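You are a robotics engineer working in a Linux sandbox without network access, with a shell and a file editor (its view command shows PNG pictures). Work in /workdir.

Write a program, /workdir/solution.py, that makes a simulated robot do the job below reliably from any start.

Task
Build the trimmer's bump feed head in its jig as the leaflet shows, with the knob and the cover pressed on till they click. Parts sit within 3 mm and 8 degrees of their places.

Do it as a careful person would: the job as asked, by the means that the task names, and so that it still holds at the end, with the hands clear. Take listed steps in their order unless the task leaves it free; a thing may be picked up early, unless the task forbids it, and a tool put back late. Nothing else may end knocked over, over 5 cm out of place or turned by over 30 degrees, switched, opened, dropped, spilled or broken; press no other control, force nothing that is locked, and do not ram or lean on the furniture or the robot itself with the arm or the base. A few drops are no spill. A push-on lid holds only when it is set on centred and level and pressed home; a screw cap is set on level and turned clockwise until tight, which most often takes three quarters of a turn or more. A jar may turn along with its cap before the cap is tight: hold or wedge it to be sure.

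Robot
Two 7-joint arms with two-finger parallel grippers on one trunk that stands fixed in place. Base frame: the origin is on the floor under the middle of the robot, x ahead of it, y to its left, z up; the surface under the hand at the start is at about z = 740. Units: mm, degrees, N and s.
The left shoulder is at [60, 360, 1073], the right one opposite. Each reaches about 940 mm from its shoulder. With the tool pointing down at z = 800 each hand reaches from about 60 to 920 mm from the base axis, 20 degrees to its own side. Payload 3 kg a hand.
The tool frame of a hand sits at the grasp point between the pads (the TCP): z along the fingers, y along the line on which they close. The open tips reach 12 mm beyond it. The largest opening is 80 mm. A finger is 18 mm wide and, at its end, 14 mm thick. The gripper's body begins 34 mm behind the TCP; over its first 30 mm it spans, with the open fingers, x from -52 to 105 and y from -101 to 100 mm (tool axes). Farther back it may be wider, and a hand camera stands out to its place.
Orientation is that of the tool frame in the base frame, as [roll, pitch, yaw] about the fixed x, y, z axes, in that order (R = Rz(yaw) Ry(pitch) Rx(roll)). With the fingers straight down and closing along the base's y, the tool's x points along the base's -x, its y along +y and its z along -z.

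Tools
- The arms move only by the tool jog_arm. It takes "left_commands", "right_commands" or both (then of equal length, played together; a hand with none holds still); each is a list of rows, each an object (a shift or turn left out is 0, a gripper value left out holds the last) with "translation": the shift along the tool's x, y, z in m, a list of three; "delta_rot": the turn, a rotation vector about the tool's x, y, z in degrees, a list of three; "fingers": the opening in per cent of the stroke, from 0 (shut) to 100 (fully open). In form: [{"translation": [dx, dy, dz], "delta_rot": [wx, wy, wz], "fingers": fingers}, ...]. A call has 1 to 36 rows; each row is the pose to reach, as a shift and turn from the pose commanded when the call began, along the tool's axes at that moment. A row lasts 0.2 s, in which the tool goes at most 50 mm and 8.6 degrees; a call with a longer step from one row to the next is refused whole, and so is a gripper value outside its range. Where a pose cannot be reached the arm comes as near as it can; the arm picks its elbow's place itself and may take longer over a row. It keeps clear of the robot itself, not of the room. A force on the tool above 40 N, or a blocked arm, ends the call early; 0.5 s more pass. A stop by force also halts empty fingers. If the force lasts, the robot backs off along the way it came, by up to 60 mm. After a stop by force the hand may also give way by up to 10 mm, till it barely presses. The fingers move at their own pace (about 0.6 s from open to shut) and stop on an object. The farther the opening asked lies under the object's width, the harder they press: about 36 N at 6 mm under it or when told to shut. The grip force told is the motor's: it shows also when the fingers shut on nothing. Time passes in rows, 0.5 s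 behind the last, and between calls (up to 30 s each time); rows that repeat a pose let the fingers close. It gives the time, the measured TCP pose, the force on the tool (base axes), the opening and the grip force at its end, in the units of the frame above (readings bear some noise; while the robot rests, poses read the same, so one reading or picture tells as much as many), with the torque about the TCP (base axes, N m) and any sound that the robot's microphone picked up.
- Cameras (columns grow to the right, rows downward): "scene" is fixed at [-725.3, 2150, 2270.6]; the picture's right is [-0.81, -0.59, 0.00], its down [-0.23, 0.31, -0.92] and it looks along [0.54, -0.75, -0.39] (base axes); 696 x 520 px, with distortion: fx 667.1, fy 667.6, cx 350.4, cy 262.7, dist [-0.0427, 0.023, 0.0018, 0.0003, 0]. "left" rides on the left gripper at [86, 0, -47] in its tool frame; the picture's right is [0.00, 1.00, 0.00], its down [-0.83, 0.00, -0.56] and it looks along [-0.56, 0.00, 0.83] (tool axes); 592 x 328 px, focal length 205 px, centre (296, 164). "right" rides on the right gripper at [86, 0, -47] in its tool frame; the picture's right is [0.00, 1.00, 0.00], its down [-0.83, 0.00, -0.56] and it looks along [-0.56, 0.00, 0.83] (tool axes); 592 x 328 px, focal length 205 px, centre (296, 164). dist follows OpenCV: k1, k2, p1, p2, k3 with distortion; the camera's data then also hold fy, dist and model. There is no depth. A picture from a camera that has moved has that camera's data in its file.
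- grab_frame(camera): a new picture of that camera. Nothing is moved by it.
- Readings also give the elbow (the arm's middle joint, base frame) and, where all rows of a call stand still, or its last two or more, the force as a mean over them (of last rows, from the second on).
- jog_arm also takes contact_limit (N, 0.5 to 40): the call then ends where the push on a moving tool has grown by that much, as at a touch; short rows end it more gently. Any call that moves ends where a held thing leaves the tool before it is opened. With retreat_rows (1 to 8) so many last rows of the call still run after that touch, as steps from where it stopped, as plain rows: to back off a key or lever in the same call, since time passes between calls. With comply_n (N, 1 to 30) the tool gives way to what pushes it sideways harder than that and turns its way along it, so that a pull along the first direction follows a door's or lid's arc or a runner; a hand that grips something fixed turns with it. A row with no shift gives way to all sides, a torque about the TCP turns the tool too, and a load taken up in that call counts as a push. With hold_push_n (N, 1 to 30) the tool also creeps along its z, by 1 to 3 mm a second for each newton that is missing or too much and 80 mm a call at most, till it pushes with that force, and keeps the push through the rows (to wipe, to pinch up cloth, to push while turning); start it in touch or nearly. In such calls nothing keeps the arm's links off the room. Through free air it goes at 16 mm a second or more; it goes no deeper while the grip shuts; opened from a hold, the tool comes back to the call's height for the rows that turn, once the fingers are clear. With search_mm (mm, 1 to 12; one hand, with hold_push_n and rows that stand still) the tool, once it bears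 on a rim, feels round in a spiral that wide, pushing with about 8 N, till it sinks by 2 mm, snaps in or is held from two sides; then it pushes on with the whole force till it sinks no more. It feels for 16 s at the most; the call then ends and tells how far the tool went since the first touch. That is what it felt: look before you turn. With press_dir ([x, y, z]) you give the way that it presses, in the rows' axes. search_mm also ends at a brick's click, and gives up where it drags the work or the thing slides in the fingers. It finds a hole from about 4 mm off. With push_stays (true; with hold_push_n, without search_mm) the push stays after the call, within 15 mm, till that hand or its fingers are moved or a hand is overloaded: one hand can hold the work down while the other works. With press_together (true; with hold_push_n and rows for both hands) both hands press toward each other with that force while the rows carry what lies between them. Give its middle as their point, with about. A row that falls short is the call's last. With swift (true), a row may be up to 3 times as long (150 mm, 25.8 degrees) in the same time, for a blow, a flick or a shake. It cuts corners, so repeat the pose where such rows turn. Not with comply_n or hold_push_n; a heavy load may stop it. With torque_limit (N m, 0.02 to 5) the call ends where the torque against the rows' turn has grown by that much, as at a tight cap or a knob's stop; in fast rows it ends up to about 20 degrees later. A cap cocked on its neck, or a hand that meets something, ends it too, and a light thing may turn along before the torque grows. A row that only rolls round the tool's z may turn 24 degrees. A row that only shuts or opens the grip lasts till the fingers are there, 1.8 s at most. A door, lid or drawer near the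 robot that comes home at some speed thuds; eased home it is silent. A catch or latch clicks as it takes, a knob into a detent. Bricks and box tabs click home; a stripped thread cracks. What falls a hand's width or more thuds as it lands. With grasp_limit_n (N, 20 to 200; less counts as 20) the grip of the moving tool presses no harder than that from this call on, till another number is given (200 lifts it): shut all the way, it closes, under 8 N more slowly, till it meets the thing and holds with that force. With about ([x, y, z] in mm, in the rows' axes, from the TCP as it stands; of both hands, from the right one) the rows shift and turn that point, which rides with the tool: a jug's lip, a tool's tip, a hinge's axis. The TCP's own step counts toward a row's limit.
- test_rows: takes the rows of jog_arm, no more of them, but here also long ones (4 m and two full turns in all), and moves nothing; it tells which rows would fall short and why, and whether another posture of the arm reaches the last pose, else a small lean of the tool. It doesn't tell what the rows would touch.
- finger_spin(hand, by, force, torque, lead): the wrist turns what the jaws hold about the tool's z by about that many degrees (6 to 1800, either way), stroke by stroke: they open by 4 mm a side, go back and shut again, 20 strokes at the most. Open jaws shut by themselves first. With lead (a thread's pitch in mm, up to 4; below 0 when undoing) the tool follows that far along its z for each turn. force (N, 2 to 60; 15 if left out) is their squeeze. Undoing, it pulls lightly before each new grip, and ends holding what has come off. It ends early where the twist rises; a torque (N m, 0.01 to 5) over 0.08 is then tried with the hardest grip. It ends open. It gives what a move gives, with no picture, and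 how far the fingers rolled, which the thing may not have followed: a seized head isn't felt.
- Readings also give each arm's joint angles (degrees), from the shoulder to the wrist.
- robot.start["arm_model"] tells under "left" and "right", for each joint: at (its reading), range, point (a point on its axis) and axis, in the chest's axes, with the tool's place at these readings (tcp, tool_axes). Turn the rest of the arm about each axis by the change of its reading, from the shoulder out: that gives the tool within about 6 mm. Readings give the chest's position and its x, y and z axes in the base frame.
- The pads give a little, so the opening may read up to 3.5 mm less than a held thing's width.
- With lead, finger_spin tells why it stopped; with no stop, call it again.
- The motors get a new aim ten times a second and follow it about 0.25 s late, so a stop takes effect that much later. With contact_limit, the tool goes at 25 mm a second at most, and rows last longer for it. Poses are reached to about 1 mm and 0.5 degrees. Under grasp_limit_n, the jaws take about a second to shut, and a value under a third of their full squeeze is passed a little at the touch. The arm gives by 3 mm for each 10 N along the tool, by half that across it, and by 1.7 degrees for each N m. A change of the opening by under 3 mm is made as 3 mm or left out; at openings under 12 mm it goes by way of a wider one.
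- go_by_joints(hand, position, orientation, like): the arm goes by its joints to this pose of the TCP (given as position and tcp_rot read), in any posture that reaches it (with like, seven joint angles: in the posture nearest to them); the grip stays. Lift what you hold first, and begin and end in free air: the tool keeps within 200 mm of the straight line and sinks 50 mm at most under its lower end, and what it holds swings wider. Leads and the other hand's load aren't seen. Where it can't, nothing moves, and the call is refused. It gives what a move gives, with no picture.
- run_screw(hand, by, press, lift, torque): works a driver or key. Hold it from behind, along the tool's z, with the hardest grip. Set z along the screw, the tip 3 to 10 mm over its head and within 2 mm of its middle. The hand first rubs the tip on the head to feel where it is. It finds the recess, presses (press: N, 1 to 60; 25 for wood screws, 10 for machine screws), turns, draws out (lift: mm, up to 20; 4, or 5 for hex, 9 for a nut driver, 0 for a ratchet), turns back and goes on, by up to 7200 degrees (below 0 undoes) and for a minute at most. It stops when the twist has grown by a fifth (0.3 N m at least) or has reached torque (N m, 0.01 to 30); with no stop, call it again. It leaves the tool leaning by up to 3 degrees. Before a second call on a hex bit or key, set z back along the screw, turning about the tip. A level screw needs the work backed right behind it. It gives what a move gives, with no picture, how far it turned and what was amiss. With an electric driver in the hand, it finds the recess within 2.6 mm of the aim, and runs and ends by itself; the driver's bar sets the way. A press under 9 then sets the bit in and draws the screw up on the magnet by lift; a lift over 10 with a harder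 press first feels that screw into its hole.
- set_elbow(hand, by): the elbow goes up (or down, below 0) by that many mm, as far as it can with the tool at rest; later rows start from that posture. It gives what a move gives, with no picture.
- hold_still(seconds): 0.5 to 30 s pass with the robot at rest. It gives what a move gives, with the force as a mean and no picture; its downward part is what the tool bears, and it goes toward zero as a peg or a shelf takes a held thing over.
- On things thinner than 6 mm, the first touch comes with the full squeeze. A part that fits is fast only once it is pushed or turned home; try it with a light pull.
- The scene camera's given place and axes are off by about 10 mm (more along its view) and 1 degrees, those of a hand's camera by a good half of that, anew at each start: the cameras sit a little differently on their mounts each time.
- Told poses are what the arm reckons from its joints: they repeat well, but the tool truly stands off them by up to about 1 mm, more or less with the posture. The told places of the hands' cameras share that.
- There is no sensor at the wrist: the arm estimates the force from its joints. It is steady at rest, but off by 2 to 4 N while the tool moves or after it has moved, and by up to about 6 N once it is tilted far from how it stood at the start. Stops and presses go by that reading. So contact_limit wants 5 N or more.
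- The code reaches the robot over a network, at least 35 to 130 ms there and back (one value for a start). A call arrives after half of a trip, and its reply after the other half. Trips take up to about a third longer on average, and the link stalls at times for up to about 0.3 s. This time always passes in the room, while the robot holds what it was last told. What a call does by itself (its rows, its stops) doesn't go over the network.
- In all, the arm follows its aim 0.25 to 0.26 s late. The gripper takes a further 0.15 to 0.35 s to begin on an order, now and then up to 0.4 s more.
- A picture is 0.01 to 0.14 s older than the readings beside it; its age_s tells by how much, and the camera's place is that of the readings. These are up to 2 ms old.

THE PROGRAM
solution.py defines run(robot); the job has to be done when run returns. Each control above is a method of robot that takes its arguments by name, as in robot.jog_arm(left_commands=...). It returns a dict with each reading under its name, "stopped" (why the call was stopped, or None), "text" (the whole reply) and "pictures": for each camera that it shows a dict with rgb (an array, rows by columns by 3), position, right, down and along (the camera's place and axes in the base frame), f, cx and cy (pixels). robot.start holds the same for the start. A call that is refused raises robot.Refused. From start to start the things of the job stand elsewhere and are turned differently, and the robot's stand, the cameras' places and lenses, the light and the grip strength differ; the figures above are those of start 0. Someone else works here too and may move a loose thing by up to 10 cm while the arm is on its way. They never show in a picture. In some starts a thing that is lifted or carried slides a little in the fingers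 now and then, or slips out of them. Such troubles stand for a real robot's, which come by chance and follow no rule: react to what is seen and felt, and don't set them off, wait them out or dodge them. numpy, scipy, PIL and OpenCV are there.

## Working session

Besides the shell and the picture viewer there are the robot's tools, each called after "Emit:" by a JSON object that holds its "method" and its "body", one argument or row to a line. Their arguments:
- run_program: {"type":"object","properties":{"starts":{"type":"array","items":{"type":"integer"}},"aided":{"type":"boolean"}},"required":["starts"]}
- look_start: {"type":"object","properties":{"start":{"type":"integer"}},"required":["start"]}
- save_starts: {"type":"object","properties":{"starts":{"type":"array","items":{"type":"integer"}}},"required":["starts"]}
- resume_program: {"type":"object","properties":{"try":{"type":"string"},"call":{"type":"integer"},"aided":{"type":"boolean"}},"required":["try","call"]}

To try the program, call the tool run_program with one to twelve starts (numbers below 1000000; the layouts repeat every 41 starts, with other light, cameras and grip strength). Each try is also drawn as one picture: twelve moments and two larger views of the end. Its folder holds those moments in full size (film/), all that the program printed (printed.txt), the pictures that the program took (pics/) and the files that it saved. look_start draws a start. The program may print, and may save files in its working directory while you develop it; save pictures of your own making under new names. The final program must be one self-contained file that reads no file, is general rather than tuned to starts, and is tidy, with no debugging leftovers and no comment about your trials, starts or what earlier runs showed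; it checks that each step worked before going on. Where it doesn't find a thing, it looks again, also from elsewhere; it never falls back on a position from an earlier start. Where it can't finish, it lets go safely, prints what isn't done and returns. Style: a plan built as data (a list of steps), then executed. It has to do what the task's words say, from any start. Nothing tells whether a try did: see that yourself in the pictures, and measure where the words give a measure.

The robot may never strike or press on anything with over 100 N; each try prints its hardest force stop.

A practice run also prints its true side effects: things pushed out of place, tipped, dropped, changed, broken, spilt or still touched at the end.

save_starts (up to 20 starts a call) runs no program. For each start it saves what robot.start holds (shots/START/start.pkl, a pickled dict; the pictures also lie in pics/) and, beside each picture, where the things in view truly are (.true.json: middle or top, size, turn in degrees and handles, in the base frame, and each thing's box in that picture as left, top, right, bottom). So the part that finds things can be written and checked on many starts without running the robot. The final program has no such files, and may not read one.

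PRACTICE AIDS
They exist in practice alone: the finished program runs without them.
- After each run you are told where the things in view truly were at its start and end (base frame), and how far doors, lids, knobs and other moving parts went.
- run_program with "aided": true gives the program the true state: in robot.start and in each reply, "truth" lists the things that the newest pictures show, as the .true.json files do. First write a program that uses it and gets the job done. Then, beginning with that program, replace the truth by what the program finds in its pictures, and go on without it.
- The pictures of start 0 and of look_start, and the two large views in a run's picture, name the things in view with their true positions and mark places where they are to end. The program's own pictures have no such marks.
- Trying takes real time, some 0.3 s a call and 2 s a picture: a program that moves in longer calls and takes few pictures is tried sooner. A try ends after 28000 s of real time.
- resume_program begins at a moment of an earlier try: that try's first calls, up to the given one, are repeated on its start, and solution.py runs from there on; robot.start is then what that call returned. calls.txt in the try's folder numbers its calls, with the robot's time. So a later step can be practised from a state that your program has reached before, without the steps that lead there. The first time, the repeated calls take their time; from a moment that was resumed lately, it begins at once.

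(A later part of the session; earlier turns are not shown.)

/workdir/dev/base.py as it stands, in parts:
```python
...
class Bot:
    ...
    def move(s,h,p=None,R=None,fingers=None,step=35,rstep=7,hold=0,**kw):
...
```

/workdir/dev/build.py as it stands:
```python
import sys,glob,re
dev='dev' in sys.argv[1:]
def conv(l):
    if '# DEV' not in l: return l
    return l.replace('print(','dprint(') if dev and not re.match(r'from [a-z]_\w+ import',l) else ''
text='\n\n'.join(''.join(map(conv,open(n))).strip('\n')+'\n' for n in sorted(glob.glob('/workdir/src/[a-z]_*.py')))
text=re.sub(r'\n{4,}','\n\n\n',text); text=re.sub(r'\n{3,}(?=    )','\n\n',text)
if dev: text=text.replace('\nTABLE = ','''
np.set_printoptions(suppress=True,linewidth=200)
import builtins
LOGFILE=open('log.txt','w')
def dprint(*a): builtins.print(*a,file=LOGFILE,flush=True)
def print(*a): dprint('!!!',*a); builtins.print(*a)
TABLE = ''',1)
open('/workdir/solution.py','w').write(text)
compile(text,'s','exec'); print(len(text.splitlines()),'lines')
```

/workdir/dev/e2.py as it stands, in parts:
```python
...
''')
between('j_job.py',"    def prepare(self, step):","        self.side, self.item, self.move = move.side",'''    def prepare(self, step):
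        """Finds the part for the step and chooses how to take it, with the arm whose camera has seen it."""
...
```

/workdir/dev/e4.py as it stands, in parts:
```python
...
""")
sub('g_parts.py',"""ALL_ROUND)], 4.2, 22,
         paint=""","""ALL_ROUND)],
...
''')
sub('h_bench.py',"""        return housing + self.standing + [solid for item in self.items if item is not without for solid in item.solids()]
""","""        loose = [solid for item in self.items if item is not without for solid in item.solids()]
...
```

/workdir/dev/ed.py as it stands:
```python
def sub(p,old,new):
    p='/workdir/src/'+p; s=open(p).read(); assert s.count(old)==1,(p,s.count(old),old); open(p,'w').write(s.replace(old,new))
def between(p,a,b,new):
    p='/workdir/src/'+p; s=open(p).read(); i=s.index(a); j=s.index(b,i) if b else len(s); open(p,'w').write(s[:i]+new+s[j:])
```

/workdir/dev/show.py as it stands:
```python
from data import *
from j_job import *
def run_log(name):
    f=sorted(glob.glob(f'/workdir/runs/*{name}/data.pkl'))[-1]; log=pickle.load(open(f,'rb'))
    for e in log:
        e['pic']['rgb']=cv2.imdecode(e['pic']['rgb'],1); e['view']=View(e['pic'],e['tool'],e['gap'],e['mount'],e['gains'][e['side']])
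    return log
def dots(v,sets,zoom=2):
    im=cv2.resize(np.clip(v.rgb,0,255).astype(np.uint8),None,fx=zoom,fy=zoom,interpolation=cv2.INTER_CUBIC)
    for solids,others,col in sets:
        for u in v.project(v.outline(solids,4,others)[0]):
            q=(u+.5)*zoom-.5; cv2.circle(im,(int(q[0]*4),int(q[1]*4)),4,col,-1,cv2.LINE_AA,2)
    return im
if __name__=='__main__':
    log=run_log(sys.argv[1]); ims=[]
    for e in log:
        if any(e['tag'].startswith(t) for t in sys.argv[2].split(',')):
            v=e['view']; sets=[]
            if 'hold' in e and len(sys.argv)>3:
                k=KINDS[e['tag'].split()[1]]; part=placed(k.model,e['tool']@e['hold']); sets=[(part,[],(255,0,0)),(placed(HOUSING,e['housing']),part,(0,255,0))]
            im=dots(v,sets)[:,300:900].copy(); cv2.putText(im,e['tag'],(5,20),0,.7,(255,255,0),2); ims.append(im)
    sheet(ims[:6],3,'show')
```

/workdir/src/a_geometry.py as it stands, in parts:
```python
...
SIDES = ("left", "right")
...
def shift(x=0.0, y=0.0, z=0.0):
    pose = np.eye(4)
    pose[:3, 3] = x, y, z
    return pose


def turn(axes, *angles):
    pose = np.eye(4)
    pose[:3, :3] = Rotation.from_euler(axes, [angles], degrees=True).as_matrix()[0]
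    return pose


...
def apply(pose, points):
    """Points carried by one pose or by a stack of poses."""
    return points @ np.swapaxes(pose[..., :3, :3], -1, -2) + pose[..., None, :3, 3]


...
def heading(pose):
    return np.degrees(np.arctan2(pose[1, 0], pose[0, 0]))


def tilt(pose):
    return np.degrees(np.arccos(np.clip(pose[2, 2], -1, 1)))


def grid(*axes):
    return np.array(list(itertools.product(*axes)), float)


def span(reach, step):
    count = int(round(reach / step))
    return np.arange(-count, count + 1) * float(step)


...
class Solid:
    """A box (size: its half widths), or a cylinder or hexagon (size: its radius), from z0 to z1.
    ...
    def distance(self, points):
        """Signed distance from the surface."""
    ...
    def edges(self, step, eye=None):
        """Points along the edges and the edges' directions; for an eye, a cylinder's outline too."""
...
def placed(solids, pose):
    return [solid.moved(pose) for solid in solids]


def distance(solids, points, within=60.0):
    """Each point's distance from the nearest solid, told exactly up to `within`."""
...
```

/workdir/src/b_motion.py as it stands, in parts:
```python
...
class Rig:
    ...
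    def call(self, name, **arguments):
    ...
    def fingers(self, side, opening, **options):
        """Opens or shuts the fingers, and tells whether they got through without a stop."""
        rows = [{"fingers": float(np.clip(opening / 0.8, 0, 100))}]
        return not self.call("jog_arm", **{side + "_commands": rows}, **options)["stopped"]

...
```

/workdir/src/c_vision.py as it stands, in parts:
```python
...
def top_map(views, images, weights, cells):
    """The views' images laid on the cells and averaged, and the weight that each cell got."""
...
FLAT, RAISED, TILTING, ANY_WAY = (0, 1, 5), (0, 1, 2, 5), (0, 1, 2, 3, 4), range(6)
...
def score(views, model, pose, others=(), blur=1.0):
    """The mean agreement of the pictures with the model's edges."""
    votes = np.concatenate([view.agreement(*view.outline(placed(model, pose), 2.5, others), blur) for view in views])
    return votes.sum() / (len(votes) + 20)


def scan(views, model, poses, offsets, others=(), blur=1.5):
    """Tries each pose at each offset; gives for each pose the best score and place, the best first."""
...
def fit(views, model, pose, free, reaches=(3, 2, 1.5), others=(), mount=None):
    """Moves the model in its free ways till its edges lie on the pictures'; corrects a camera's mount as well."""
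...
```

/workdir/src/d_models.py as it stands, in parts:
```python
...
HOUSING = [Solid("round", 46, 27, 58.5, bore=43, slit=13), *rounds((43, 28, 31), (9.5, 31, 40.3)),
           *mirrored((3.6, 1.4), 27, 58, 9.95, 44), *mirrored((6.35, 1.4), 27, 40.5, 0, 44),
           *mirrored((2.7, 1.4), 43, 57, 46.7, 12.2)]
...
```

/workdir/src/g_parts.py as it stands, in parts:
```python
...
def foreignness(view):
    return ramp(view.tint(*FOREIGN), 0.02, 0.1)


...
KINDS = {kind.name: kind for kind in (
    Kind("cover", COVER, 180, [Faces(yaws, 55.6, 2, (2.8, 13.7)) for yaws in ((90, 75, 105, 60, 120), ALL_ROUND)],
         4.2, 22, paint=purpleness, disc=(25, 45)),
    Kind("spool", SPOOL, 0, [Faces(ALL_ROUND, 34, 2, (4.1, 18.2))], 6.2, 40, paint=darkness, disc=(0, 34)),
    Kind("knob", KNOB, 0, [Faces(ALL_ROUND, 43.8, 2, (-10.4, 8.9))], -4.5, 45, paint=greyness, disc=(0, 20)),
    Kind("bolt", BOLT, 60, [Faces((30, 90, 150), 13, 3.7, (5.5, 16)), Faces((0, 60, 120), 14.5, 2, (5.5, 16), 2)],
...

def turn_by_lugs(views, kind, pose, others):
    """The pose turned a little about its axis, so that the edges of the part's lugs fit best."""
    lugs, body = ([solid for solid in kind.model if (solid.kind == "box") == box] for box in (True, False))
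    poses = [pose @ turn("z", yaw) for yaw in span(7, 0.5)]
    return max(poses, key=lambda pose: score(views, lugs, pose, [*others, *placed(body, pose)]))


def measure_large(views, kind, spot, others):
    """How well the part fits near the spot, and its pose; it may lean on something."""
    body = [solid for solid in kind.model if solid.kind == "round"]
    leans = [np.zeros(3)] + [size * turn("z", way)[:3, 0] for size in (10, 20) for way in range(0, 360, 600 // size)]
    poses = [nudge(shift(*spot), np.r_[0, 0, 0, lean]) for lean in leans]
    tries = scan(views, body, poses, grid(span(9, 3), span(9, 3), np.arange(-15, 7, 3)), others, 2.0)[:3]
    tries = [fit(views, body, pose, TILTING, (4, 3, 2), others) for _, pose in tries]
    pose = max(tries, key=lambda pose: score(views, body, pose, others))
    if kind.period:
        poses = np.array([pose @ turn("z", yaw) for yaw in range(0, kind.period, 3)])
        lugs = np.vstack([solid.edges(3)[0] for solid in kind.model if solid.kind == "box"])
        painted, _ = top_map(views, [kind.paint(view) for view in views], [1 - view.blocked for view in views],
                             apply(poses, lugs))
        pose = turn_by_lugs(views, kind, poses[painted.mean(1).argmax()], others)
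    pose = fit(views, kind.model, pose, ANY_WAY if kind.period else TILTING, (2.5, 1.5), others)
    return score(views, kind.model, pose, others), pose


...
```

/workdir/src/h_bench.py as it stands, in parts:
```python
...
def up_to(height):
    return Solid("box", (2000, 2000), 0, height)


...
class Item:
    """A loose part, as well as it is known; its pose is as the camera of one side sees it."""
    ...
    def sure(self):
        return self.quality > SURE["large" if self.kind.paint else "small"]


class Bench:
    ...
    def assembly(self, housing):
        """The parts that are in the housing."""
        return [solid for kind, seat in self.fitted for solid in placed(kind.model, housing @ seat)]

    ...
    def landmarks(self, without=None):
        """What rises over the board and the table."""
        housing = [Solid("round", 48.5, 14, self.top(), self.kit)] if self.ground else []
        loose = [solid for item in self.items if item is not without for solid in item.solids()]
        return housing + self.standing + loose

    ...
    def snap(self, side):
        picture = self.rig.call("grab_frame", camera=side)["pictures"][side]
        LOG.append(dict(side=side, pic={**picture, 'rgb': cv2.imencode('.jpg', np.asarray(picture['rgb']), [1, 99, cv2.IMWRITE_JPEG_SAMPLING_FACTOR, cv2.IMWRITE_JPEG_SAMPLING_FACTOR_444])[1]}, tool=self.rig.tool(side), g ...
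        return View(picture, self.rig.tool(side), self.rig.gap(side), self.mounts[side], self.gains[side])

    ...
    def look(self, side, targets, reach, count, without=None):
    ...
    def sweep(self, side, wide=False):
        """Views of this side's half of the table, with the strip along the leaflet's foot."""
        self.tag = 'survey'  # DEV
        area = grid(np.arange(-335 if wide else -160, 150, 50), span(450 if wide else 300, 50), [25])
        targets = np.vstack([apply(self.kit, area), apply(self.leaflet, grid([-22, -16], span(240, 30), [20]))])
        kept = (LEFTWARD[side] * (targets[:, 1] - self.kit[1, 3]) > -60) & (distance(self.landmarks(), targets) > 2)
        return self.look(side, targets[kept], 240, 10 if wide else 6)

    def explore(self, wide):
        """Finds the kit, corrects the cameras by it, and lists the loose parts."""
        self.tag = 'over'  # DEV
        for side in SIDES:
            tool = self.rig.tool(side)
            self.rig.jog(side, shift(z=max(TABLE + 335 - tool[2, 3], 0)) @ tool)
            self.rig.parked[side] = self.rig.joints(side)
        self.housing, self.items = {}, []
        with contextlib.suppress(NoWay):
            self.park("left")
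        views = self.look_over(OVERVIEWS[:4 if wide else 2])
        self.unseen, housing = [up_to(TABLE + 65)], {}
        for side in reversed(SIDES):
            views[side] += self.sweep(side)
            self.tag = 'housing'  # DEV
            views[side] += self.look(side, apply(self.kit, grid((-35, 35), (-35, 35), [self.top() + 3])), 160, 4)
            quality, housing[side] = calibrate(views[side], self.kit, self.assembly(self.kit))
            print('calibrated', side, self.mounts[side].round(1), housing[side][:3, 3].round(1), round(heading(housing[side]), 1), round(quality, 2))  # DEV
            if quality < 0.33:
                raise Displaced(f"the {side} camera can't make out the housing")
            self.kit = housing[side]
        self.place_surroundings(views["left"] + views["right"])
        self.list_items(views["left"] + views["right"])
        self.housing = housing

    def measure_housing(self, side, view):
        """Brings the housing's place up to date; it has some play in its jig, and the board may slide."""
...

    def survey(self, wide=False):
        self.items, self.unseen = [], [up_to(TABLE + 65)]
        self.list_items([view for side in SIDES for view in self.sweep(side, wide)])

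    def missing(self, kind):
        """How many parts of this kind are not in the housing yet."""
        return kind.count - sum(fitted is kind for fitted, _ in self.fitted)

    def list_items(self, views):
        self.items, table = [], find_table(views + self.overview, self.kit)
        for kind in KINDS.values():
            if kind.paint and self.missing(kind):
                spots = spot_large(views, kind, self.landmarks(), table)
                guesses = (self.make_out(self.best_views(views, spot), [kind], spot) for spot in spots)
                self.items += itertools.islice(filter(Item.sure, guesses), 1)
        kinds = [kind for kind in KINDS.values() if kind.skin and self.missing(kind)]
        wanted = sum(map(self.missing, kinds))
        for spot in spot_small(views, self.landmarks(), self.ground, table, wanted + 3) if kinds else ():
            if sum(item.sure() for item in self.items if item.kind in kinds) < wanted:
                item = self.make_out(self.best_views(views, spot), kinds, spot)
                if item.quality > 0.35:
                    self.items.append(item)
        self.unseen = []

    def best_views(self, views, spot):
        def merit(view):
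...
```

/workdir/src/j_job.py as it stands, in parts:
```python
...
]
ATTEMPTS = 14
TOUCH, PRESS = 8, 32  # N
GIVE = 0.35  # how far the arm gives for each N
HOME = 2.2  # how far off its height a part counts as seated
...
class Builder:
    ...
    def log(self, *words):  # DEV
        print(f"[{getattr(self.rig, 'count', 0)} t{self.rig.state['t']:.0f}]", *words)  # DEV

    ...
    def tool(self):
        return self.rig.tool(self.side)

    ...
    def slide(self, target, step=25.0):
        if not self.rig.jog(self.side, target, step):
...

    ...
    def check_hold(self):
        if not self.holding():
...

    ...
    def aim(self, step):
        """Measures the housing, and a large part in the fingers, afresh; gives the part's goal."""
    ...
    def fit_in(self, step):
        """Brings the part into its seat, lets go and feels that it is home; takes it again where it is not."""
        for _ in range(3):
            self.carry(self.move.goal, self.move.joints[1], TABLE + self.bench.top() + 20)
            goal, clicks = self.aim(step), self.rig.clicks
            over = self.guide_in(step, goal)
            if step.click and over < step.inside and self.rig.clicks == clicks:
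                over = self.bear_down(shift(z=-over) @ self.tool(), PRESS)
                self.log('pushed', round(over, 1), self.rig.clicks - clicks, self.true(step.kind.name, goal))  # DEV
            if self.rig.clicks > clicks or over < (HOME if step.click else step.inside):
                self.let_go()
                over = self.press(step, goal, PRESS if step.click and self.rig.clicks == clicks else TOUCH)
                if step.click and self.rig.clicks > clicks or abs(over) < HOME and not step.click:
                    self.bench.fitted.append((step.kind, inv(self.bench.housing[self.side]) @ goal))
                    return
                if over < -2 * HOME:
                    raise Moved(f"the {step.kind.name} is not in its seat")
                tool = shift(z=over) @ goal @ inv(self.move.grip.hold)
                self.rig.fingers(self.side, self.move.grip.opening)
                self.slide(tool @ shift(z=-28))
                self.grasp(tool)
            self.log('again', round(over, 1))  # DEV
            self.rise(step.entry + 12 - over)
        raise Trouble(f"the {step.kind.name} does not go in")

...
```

View /workdir/runs/029_start1001/film.png

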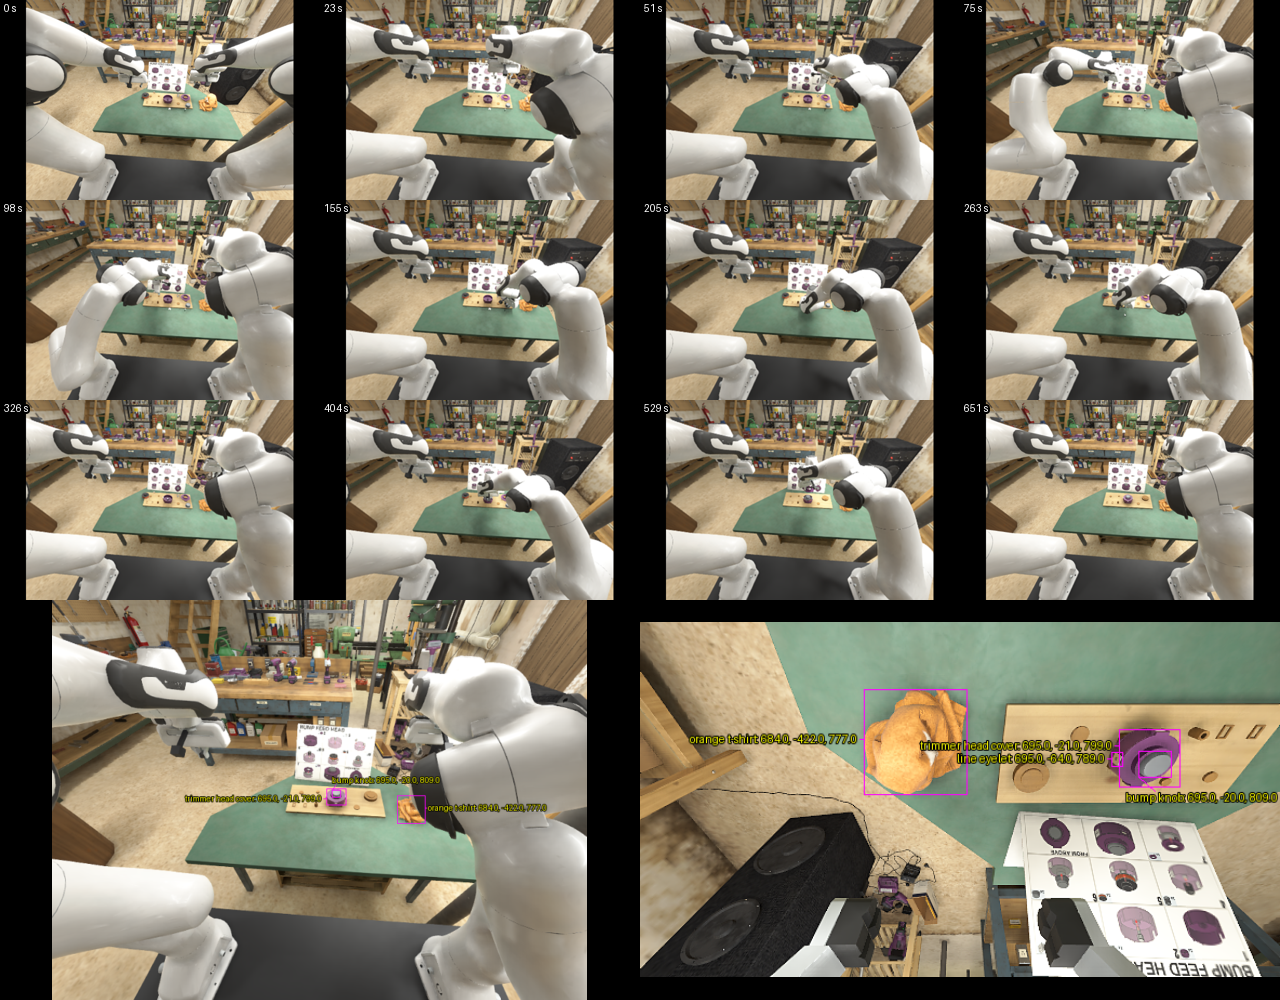

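```bash
cd /workdir && tail -n 110 runs/029_start1001/calls.txt | awk '{printf "%s %s %s; ", $1,$2,substr($4,1,4)}'; echo; python3 dev/build.py dev
```

```text
271 465.9 go_b; 272 468.3 go_b; 273 469.9 go_b; 274 470.0 grab; 275 471.6 go_b; 276 471.6 grab; 277 474.1 go_b; 278 474.2 grab; 279 476.7 jog_; 280 480.3 go_b; 281 480.4 grab; 282 481.2 jog_; 283 484.2 jog_; 284 486.0 jog_; 285 487.4 jog_; 286 488.4 go_b; 287 491.1 go_b; 288 491.1 grab; 289 492.2 jog_; 290 495.7 jog_; 291 498.2 jog_; 292 500.4 jog_; 293 502.0 jog_; 294 503.5 jog_; 295 504.4 jog_; 296 506.8 jog_; 297 508.2 jog_; 298 510.2 go_b; 299 510.2 grab; 300 512.0 go_b; 301 512.1 grab; 302 515.5 go_b; 303 515.6 grab; 304 518.6 jog_; 305 520.7 go_b; 306 520.8 grab; 307 521.6 jog_; 308 524.4 jog_; 309 525.8 jog_; 310 527.2 jog_; 311 528.8 go_b; 312 529.7 go_b; 313 529.8 grab; 314 531.2 jog_; 315 534.1 jog_; 316 539.6 jog_; 317 540.8 jog_; 318 543.9 jog_; 319 545.0 jog_; 320 545.9 go_b; 321 546.0 grab; 322 547.5 jog_; 323 550.4 jog_; 324 564.2 jog_; 325 565.5 jog_; 326 568.9 jog_; 327 570.1 jog_; 328 571.0 go_b; 329 571.1 grab; 330 572.7 jog_; 331 575.5 jog_; 332 581.1 jog_; 333 582.4 jog_; 334 583.1 jog_; 335 583.9 jog_; 336 585.3 jog_; 337 586.1 jog_; 338 586.9 jog_; 339 588.4 jog_; 340 589.2 jog_; 341 590.0 jog_; 342 591.7 jog_; 343 592.5 jog_; 344 593.3 jog_; 345 594.9 jog_; 346 596.0 jog_; 347 597.2 jog_; 348 600.7 go_b; 349 601.6 go_b; 350 602.6 jog_; 351 604.7 jog_; 352 605.9 jog_; 353 607.5 jog_; 354 609.5 go_b; 355 609.6 grab; 356 611.2 go_b; 357 611.3 grab; 358 614.5 go_b; 359 614.6 grab; 360 616.8 jog_; 361 619.7 go_b; 362 619.8 grab; 363 620.7 jog_; 364 623.7 jog_; 365 625.0 jog_; 366 626.4 jog_; 367 627.4 go_b; 368 629.2 go_b; 369 629.3 grab; 370 630.6 jog_; 371 634.4 jog_; 372 637.4 jog_; 373 639.4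 jog_; 374 641.0 jog_; 375 642.1 jog_; 376 642.9 jog_; 377 645.3 jog_; 378 646.7 jog_; 379 648.8 go_b; 380 650.7 go_b; 
1957 lines
```

Emit:
{"method": "run_program", "body": {
  "starts": [1001],
  "aided": true
}}

```text
start 1001: the program ran to its end; ended at 560 s after 327 calls; force stops 0; side effects: none; picture: runs/030_start1001/film.png
truly, at the start (base frame, mm): arbor bolt middle [585.0, -183.0, 756.0], turned -90.0 degrees; line eyelet middle [601.0, -41.0, 744.0], turned -175.0 degrees; line eyelet middle [808.0, 129.0, 763.0], turned 147.0 degrees; bump spring middle [772.0, -127.0, 767.0], turned 103.0 degrees; wound line spool middle [747.0, 214.0, 772.0], turned -42.0 degrees; bump knob middle [641.0, -215.0, 767.0], turned -157.0 degrees; trimmer head cover middle [745.0, -200.0, 769.0], turned -90.0 degrees; orange t-shirt middle [684.0, -422.0, 777.0], its own corners (two of the hem, then the upper outer ends) [[612.0, -421.0, 741.0], [683.0, -408.0, 742.0], [736.0, -511.0, 741.0], [635.0, -348.0, 742.0]], the middle of its top edge [773.0, -433.0, 745.0], 18% lying open; trimmer head housing middle [695.0, -20.0, 776.0], turned -90.0 degrees; trimmer head kit board middle [715.0, -20.0, 758.0], turned -90.0 degrees
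truly, at the end (base frame, mm): line eyelet middle [696.0, 24.0, 789.0], turned 90.0 degrees; line eyelet middle [695.0, -64.0, 789.0], turned 90.0 degrees; wound line spool middle [696.0, -20.0, 792.0], turned 118.0 degrees; bump knob middle [696.0, -20.0, 809.0], turned 143.0 degrees; trimmer head cover middle [695.0, -20.0, 799.0], turned -41.0 degrees; orange t-shirt middle [684.0, -422.0, 777.0], its own corners (two of the hem, then the upper outer ends) [[612.0, -421.0, 741.0], [683.0, -408.0, 742.0], [736.0, -511.0, 741.0], [635.0, -348.0, 742.0]], the middle of its top edge [773.0, -433.0, 745.0], 18% lying open
```

```bash
cd /workdir && sed -n '/press the knob/,$p' runs/030_start1001/log.txt | cut -c1-200; grep "made out cover" runs/030_start1001/log.txt; cd dev; python3 show.py 030_start1001 "close cover,confirm cover,aim cover"
```

```text
[271 t468] ===== press the knob on
   made out knob 0.62 [ 640.4 -215.2  767.9] 0 0
   move right 0 1.2
[281 t481] prepared knob right fit 1.2 tool [ 180.   -0. -135.] TRUE-est [ 0.6  0.2 -0.9] yaw -157.0 tilt 0 (est yaw 0.0 tilt 0.2)
   confirm 0.55
[287 t493] gripped 42.9 off [-0.5 -0.3  0.1] TRUE-est [0.6 0.2 0.2] yaw -157.0 tilt 0 (est yaw 0.0 tilt 0.2)
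[291 t498] in hand [-1.6 -0.2  0.5] [ 0.1 -0.3  0. ] 0.42 TRUE-est [-0.8  0.4  0.4] yaw 144.0 tilt 0 (est yaw -59.5 tilt 0.2)
housing [ 0.3 -0.1  0. ] -0.1 0.48
[291 t498]     TRUE-est [-0.1  0.6 -0.9] yaw -90.0 tilt 0 (est yaw 0.1 tilt 0.0)
[293 t503]    sunk 0.2 off [0.2 0.7] TRUE-est [-0.9  0.3  0.1] yaw 143.0 tilt 0 (est yaw -60.0 tilt 0.1)
      HEARD jog_arm ['heard: snap']
[294 t506] pushed -1.3 1 TRUE-est [-0.3  1.5 -0.7] yaw 143.0 tilt 0 (est yaw -59.9 tilt 0.0)
[299 t514] pressed 0.2 TRUE-est [ 0.7  0.5 -0.7] yaw 143.0 tilt 0 (est yaw -59.9 tilt 0.0)
[300 t515] ===== press the cover on
   made out cover 0.51 [ 744.6 -200.5  770.4] 0 123
   move right 0 1.7
[306 t522] prepared cover right fit 1.7 tool [180.   0.  93.] TRUE-est [ 0.4  0.5 -1.4] yaw -90.0 tilt 0 (est yaw 123.4 tilt 0.1)
   confirm 0.56
[312 t535] gripped 52.1 off [-0.6 -0.  -0.1] TRUE-est [ 0.3  0.5 -0.4] yaw -90.0 tilt 0 (est yaw 123.4 tilt 0.1)
[316 t539] in hand [ 0.7  0.  -0.3] [-0.   0.  -7.1] 0.41 TRUE-est [ 0.4 -0.2 -0.9] yaw -34.0 tilt 0 (est yaw -172.9 tilt 0.1)
housing [ 0.  -0.1  0. ] -0.0 0.45
[316 t539]     TRUE-est [-0.1  0.7 -0.9] yaw -90.0 tilt 0 (est yaw 0.0 tilt 0.0)
[318 t544]    sunk 2.5 off [-0.4  0. ] TRUE-est [-0.4 -0.3 -1.1] yaw -41.0 tilt 0 (est yaw 180.0 tilt 0.1)
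      HEARD jog_arm ['heard: snap']
[319 t547] pushed -0.9 1 TRUE-est [-0.1  0.7  0.4] yaw -41.0 tilt 0 (est yaw -180.0 tilt 0.0)
[324 t555] pressed 0.4 TRUE-est [-0.1  0.7  0.4] yaw -41.0 tilt 0 (est yaw -180.0 tilt 0.0)
[327 t560] end
   made out cover 0.55 [ 744.5 -200.9  770.2] 0 0
   made out cover 0.51 [ 744.6 -200.5  770.4] 0 123
```

View /workdir/pics/show.png

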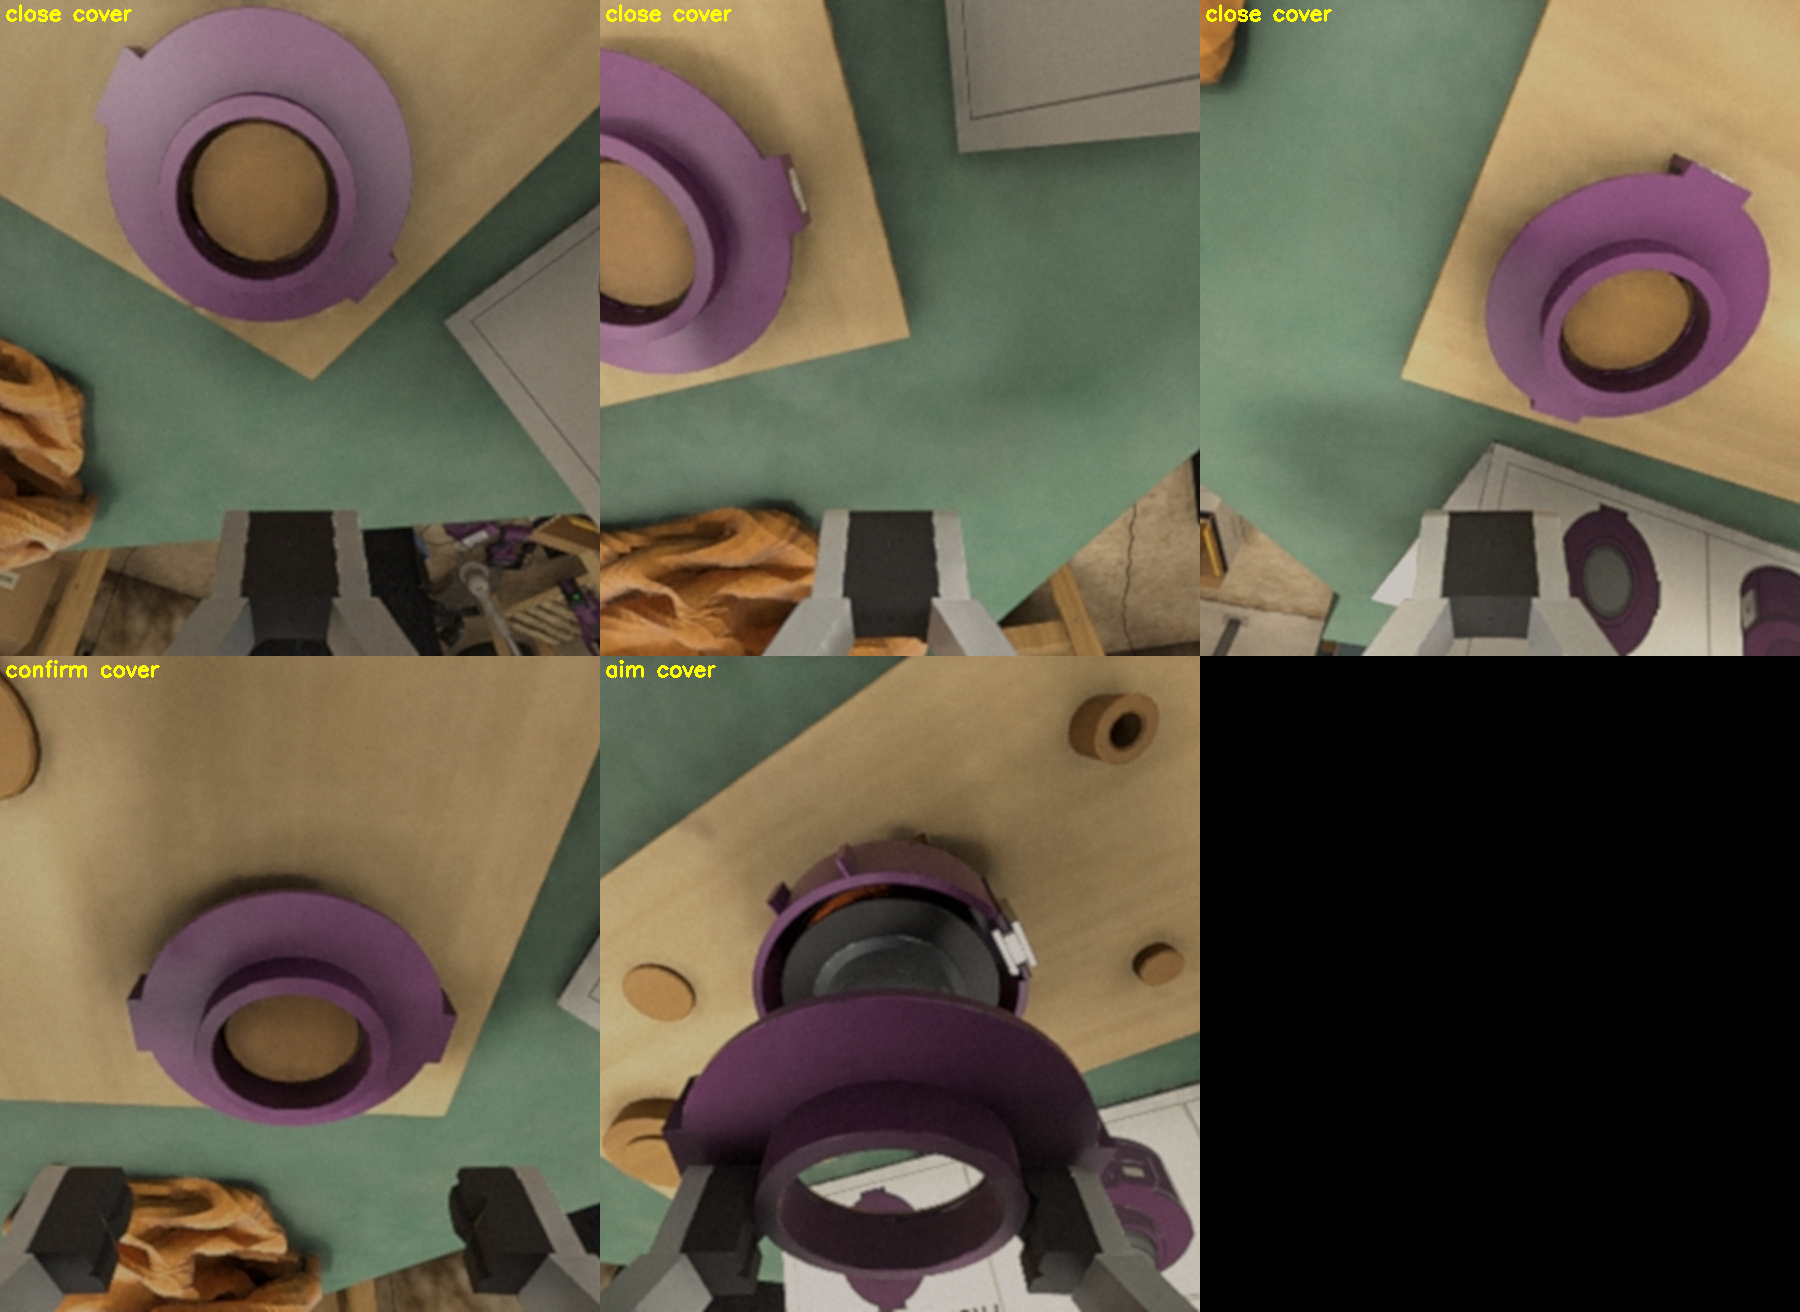

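```bash
cd /workdir/dev && nproc && cat > t_lug.py <<'E'
from show import *
import multiprocessing as mp
K=KINDS['cover']; body=[s for s in K.model if s.kind=='round']; lugs=[s for s in K.model if s.kind=='box']
def one(f):
    name=f.split('/')[-2]
    try: log=run_log(name)
    except Exception: return None
    idx=[i for i,e in enumerate(log) if e['tag']=='close cover']
    if len(idx)<3 or idx[2]-idx[0]!=2 or not log[idx[0]]['truth']: return None
    es=[log[i] for i in idx[:3]]; t=[t for e in es for t in e['truth'] if 'cover' in t['name']]
    if not t: return None
    t=t[0]; views=[e['view'] for e in es]
    q,pose=measure_large(views,K,np.array(t['centre'])+[0,0,6],[])
    true=(t['yaw']+90)%180; err=(heading(pose)-true+90)%180-90
    yaws=np.arange(0,180,3); poses=np.array([pose@turn('z',y-err) for y in yaws])
    pts=np.vstack([s.edges(3)[0] for s in lugs])
    paint=top_map(views,[K.paint(v) for v in views],[1-v.blocked for v in views],apply(poses,pts))[0].mean(1)
    tp=grid((-48,48),span(8,2),[2.8])
    top=top_map(views,[foreignness(v) for v in views],[1-v.blocked for v in views],apply(poses,tp))[0].mean(1)
    edge=np.array([score(views,lugs,p,placed(body,p)) for p in poses])
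    near=np.minimum(yaws,180-yaws)<=6; far=np.minimum(yaws,180-yaws)>=15
    out=f'{name} q{q:.2f} err{err:.0f}'
    res=[(a[near].max(),a[far].max()) for a in (paint,top,edge)]
    return name,q,err,res
if __name__=='__main__':
    fs=sorted(f for f in glob.glob('/workdir/runs/0[23]*/data.pkl') if int(f.split('/')[-2][:3])>=20)
    with mp.Pool(4) as p: R=[r for r in p.map(one,fs) if r]
    print(len(R))
    for k,n in enumerate(('paint','top','edge')):
        R.sort(key=lambda r:r[3][k][0]-r[3][k][1]); print(n,[(r[0][1:].replace('_start',':'),round(float(r[3][k][0]),2),round(float(r[3][k][1]),2)) for r in R[:6]],'median',np.median([r[3][k] for r in R],0).round(2).tolist())
    print([(r[0],round(r[2],1)) for r in R if abs(r[2])>2])
E
time python3 t_lug.py
```

```text
2
47
paint [('30:1001', 0.27, 0.29), ('21:6', 0.32, 0.32), ('25:24', 0.32, 0.32), ('23:13', 0.32, 0.31), ('23:17', 0.35, 0.34), ('21:0', 0.35, 0.33)] median [0.3700000047683716, 0.33000001311302185]
top [('21:4', 1.0, 0.56), ('21:9', 1.0, 0.54), ('28:40', 1.0, 0.53), ('21:5', 1.0, 0.53), ('25:29', 1.0, 0.51), ('23:11', 1.0, 0.51)] median [1.0, 0.4699999988079071]
edge [('21:9', 0.18, 0.24), ('25:30', 0.19, 0.22), ('20:3', 0.22, 0.24), ('23:21', 0.24, 0.26), ('21:4', 0.24, 0.26), ('21:8', 0.22, 0.23)] median [0.24, 0.21]
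[('021_start6', np.float64(-19.0)), ('030_start1001', np.float64(-55.4))]
real	0m58.453s
user	1m46.619s
sys	0m2.533s
```

```bash
cd /workdir/dev && python3 - <<'E'
from ed import *
between('g_parts.py',"def turn_by_lugs","def measure_large",'''def find_lugs(views, pose):
    """The cover's pose turned about its axis, so that its lugs are where something sticks out past its rim."""
    angles = np.radians(np.r_[span(9, 3), span(3, 3) + 18, span(3, 3) - 18])
    ring, weights = np.c_[48 * np.cos(angles), 48 * np.sin(angles), 0 * angles + 2.8], np.repeat([1 / 7, -1 / 6], (7, 6))
    poses = np.array([pose @ turn("z", yaw) for yaw in range(0, 360, 2)])
    painted, _ = top_map(views, [foreignness(view) for view in views], [1 - view.blocked for view in views],
                         apply(poses, ring))
    match = (painted @ weights).reshape(2, -1).mean(0)
    LUGS[:] = [match]  # DEV
    return poses[match.argmax()]


LUGS = []  # DEV
def turn_by_lugs(views, kind, pose, others):
    """The pose turned a little about its axis, so that the edges of the part's lugs fit best."""
    lugs, body = ([solid for solid in kind.model if (solid.kind == "box") == box] for box in (True, False))
    poses = [pose @ turn("z", yaw) for yaw in span(7, 0.5)]
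    return max(poses, key=lambda pose: score(views, lugs, pose, [*others, *placed(body, pose)]))


''')
between('g_parts.py',"        poses = np.array([pose @ turn(\"z\", yaw) for yaw in range(0, kind.period, 3)])","    pose = fit(views, kind.model, pose, ANY_WAY","        pose = turn_by_lugs(views, kind, find_lugs(views, pose), others)\n")
E
cat > t_lug.py <<'E'
from show import *
import g_parts, multiprocessing as mp
K=KINDS['cover']
def one(f):
    name=f.split('/')[-2]
    try: log=run_log(name)
    except Exception: return None
    idx=[i for i,e in enumerate(log) if e['tag']=='close cover']
    if len(idx)<3 or idx[2]-idx[0]!=2 or not log[idx[0]]['truth']: return None
    es=[log[i] for i in idx[:3]]; t=[t for e in es for t in e['truth'] if 'cover' in t['name']]
    if not t: return None
    t=t[0]; views=[e['view'] for e in es]
    q,pose=measure_large(views,K,np.array(t['centre'])+[0,0,6],[])
    m=g_parts.LUGS[0]; d=np.abs((np.arange(90)-m.argmax()+45)%90-45)*2
    true=(t['yaw']+90)%180; err=(heading(pose)-true+90)%180-90
    coarse=(heading(find_lugs(views,pose@turn('z',.7)))-true+90)%180-90
    return name[1:].replace('_start',':'),round(float(q),2),round(float(err),1),round(float(coarse),1),round(float(m.max()),2),round(float(m[d>16].max()),2)
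if __name__=='__main__':
    fs=sorted(f for f in glob.glob('/workdir/runs/0[23]*/data.pkl') if int(f.split('/')[-2][:3])>=20)
    with mp.Pool(2) as p: R=[r for r in p.map(one,fs) if r]
    print(sorted(R,key=lambda r:r[4]-r[5])[:8]); print('fine',sorted(r[2] for r in R)); print('coarse',sorted(r[3] for r in R))
E
python3 t_lug.py; cd ..; for f in runs/02[1-8]*/log.txt; do sed -n '/press the cover/,$p' $f | grep "in hand" | sed -E 's/.*\] \[ *[-0-9.]+ +[-0-9.]+ +([-0-9.]+) *\] ([0-9.]+) .*/\1/' ; done | sort -n | tr '\n' ' '
```

```text
[('21:4', 0.56, -0.1, 0.6, 0.72, 0.02), ('21:9', 0.54, -0.2, 0.5, 0.76, 0.02), ('21:5', 0.57, 0.4, 1.1, 0.79, 0.03), ('25:29', 0.55, 0.3, 1.0, 0.82, 0.03), ('28:40', 0.48, 0.2, 0.9, 0.84, 0.05), ('27:34', 0.54, 0.4, 1.1, 0.84, 0.03), ('28:49', 0.55, -0.5, 0.2, 0.85, 0.03), ('23:11', 0.57, -1.0, -0.3, 0.85, 0.01)]
fine [-1.0, -0.5, -0.5, -0.4, -0.2, -0.2, -0.1, -0.1, -0.1, -0.1, -0.0, 0.0, 0.0, -0.0, -0.0, -0.0, -0.0, 0.0, 0.1, 0.1, 0.1, 0.1, 0.1, 0.1, 0.1, 0.1, 0.1, 0.1, 0.2, 0.2, 0.2, 0.2, 0.2, 0.2, 0.3, 0.3, 0.3, 0.3, 0.4, 0.4, 0.4, 0.4, 0.5, 0.5, 0.6, 0.8, 0.9]
coarse [-0.9, -0.5, -0.3, 0.2, 0.2, 0.3, 0.5, 0.5, 0.6, 0.6, 0.6, 0.6, 0.7, 0.7, 0.7, 0.7, 0.7, 0.7, 0.7, 0.7, 0.8, 0.8, 0.8, 0.8, 0.8, 0.8, 0.8, 0.8, 0.8, 0.8, 0.9, 0.9, 0.9, 0.9, 0.9, 0.9, 1.0, 1.0, 1.0, 1.0, 1.1, 1.1, 1.1, 1.2, 1.2, 1.3, 1.6]
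-3.4 -3.1 -2.6 -0.8 -0.6 -0.5 -0.4 -0.3 -0.3 -0.2 -0.2 -0.2 -0.2 -0.2 -0.1 -0.1 0. 0. 0.1 0.1 0.1 0.1 0.1 0.1 0.1 0.2 0.2 0.2 0.2 0.2 0.2 0.2 0.2 0.2 0.2 0.3 0.3 0.3 0.5 0.6 0.6 0.7 0.7 0.7 0.7 2.4 2.6 4. 
```

```bash
cd /workdir/dev && cat > e5.py <<'E'
from ed import *
sub('g_parts.py',"    LUGS[:] = [match]  # DEV\n","")
sub('g_parts.py',"LUGS = []  # DEV\n","")
sub('g_parts.py',"""    ring, weights = np.c_[48 * np.cos(angles), 48 * np.sin(angles), 0 * angles + 2.8], np.repeat([1 / 7, -1 / 6], (7, 6))
""","""    ring = np.c_[48 * np.cos(angles), 48 * np.sin(angles), np.full(13, 2.8)]
""")
sub('g_parts.py',"""    match = (painted @ weights).reshape(2, -1).mean(0)
    return poses[match.argmax()]""","""    match = painted[:, :7].mean(1) - painted[:, 7:].mean(1)
    return poses[match.reshape(2, -1).sum(0).argmax()]""")
sub('g_parts.py','''def measure_large(views, kind, spot, others):
    """How well the part fits near the spot, and its pose; it may lean on something."""''','''def measure_large(views, kind, spot, others, reach=9):
    """How well the part fits within reach of the spot, and its pose; it may lean on something."""''')
sub('g_parts.py',"""    tries = scan(views, body, poses, grid(span(9, 3), span(9, 3), np.arange(-15, 7, 3)), others, 2.0)[:3]
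""","""    offsets = grid(span(reach, 3), span(reach, 3), span(reach / 3 + 9, 3) - 4)
    tries = scan(views, body, poses, offsets, others, 2.0)[:3]
""")
sub('h_bench.py','''        """What rises over the board and the table."""
        housing = [Solid("round", 48.5, 14, self.top(), self.kit)] if self.ground else []
''','''        """What rises over the board and the table; the housing is told in detail for a part that has fallen on it."""
        housing = [Solid("round", 48.5, 14, self.top(), self.kit)] if self.ground else []
        if without and without.kind.paint and distance(housing, without.pose[:3, 3]) < 20:
            housing = placed(HOUSING, self.kit) + self.assembly(self.kit)
''')
between('h_bench.py',"    def survey(self, wide=False):","    def missing(",'''    def survey(self, wide=False):
        """Lists the loose parts afresh; a wide survey also looks for a large one on the housing."""
        self.items, self.unseen = [], [up_to(TABLE + 65), Solid("round", 80, 0, self.top() + 35, self.kit)]
        self.list_items([view for side in SIDES for view in self.sweep(side, wide)])
        for kind in KINDS.values():
            if wide and kind.paint and self.missing(kind) and not any(item.kind is kind for item in self.items):
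                self.search_housing(kind)
        self.unseen = []

    def search_housing(self, kind):
        self.tag = 'search'  # DEV
        item = Item(kind, self.kit @ shift(z=self.top() + 4), 0)
        views = self.look("left", apply(item.pose, grid((-40, 40), (-40, 40), [10])), 170, 4, item)
        item.quality, item.pose = measure_large(views, kind, item.pose[:3, 3], self.landmarks(item), 42)
        print('   searched', kind.name, round(item.quality, 2), item.pose[:3, 3].round(1), round(tilt(item.pose)))  # DEV
        if item.sure():
            self.items.append(item)

''')
sub('h_bench.py',"""                    self.items.append(item)
        self.unseen = []

    def best_views""","""                    self.items.append(item)

    def best_views""")
sub('h_bench.py',"""        self.housing = housing

""","""        self.housing, self.unseen = housing, []

""")
sub('j_job.py',"if self.rig.clicks > clicks or over < (HOME if step.click else step.inside):","if self.rig.clicks > clicks or -2 * HOME < over < (HOME if step.click else step.inside):")
sub('j_job.py',"""            goal, clicks = self.aim(step), self.rig.clicks
""","""            if DROP and step.kind.name in DROP: DROP.remove(step.kind.name); r = np.random.default_rng(int(self.tool()[:3, 3].sum() * 100)); a = r.uniform(-28, 28, 2); self.log('TEST DROP', a); self.slide(shift(*a) @ self.tool()); self.rig.fingers(self.side, 80); self.rig.call('hold_still', seconds=1.0); self.bench.snap(self.side); self.log('landed', self.true(step.kind.name, self.move.goal)); self.check_hold()  # DEV
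            goal, clicks = self.aim(step), self.rig.clicks
""")
sub('j_job.py',"ATTEMPTS = 14\n","DROP = ['spool', 'knob', 'cover']  # DEV\nATTEMPTS = 14\n")
E
python3 e5.py && cd .. && python3 dev/build.py && python3 dev/lint.py; python3 dev/build.py dev
```

```text
1918 lines
1982 lines
```

Emit:
{"method": "run_program", "body": {
  "starts": [67,28],
  "aided": true
}}

```text
start 67: the program ran to its end; ended at 1384 s after 852 calls; force stops 0; side effects: none; picture: runs/031_start67/film.png
truly, at the start (base frame, mm): arbor bolt middle [626.0, 106.0, 770.0], turned -63.0 degrees; line eyelet middle [752.0, -48.0, 763.0], turned 88.0 degrees; line eyelet middle [576.0, 113.0, 749.0], turned -146.0 degrees; bump spring middle [752.0, 162.0, 767.0], turned 101.0 degrees; wound line spool middle [568.0, 207.0, 758.0], turned 33.0 degrees; bump knob middle [573.0, -67.0, 753.0], turned 13.0 degrees; trimmer head cover middle [745.0, -150.0, 769.0], turned -90.0 degrees; orange t-shirt middle [684.0, -372.0, 777.0], its own corners (two of the hem, then the upper outer ends) [[613.0, -371.0, 741.0], [683.0, -358.0, 742.0], [736.0, -461.0, 741.0], [635.0, -298.0, 742.0]], the middle of its top edge [773.0, -383.0, 745.0], 18% lying open; trimmer head housing middle [695.0, 30.0, 776.0], turned -90.0 degrees; trimmer head kit board middle [715.0, 30.0, 758.0], turned -90.0 degrees
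truly, at the end (base frame, mm): line eyelet middle [695.0, 73.0, 789.0], turned -91.0 degrees; line eyelet middle [695.0, -14.0, 789.0], turned 89.0 degrees; wound line spool middle [696.0, 29.0, 792.0], turned -118.0 degrees; bump knob middle [696.0, 29.0, 809.0], turned -113.0 degrees; trimmer head cover middle [695.0, 30.0, 799.0], turned -91.0 degrees; orange t-shirt middle [684.0, -372.0, 777.0], its own corners (two of the hem, then the upper outer ends) [[613.0, -371.0, 741.0], [683.0, -358.0, 742.0], [736.0, -461.0, 741.0], [635.0, -298.0, 742.0]], the middle of its top edge [773.0, -383.0, 745.0], 18% lying open
To put the spool in, it tries again: the spool is no longer where it was.
To put the spool in, it tries again: the left arm did not get where it was sent: stopped (left hand): the held thing left the tool; the commanded pose is now the measured one.
To put the spool in, it tries again: the spool is not in the fingers.
To press the knob on, it tries again: the knob is not in the fingers.
To press the cover on, it tries again: the cover is not in the fingers.

start 28: the program ran to its end; ended at 1312 s after 771 calls; force stops 0; side effects: none; picture: runs/031_start28/film.png
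truly, at the start (base frame, mm): arbor bolt middle [531.0, 48.0, 756.0], turned -49.0 degrees; line eyelet middle [635.0, 180.0, 749.0], turned -116.0 degrees; line eyelet middle [519.0, 172.0, 749.0], turned -58.0 degrees; bump spring middle [652.0, 18.0, 767.0], turned -30.0 degrees; wound line spool middle [700.0, 110.0, 772.0], turned -90.0 degrees; bump knob middle [736.0, -325.0, 762.0], turned 28.0 degrees; trimmer head cover middle [601.0, -275.0, 760.0], turned -167.0 degrees; trimmer head housing middle [645.0, -70.0, 776.0], turned -90.0 degrees; trimmer head kit board middle [665.0, -70.0, 758.0], turned -90.0 degrees; orange t-shirt middle [634.0, -472.0, 777.0], its own corners (two of the hem, then the upper outer ends) [[562.0, -471.0, 741.0], [633.0, -458.0, 742.0], [686.0, -561.0, 741.0], [585.0, -398.0, 742.0]], the middle of its top edge [723.0, -483.0, 745.0], 18% lying open; bump feed head leaflet middle [899.0, -61.0, 873.0], turned -88.0 degrees
truly, at the end (base frame, mm): line eyelet middle [645.0, -114.0, 789.0], turned -90.0 degrees; wound line spool middle [645.0, -70.0, 792.0], turned 103.0 degrees; bump knob middle [645.0, -70.0, 809.0], turned -13.0 degrees; trimmer head cover middle [645.0, -70.0, 799.0], turned 89.0 degrees; orange t-shirt middle [634.0, -472.0, 777.0], its own corners (two of the hem, then the upper outer ends) [[562.0, -471.0, 741.0], [633.0, -458.0, 742.0], [686.0, -561.0, 741.0], [585.0, -398.0, 742.0]], the middle of its top edge [723.0, -483.0, 745.0], 18% lying open; trimmer head housing middle [645.0, -70.0, 776.0], turned -90.0 degrees; trimmer head kit board middle [665.0, -70.0, 758.0], turned -90.0 degrees
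To put the spool in, it tries again: the spool is not in the fingers.
To press the knob on, it tries again: the knob is not in the fingers.
To press the cover on, it tries again: the cover is not in the fingers.
```

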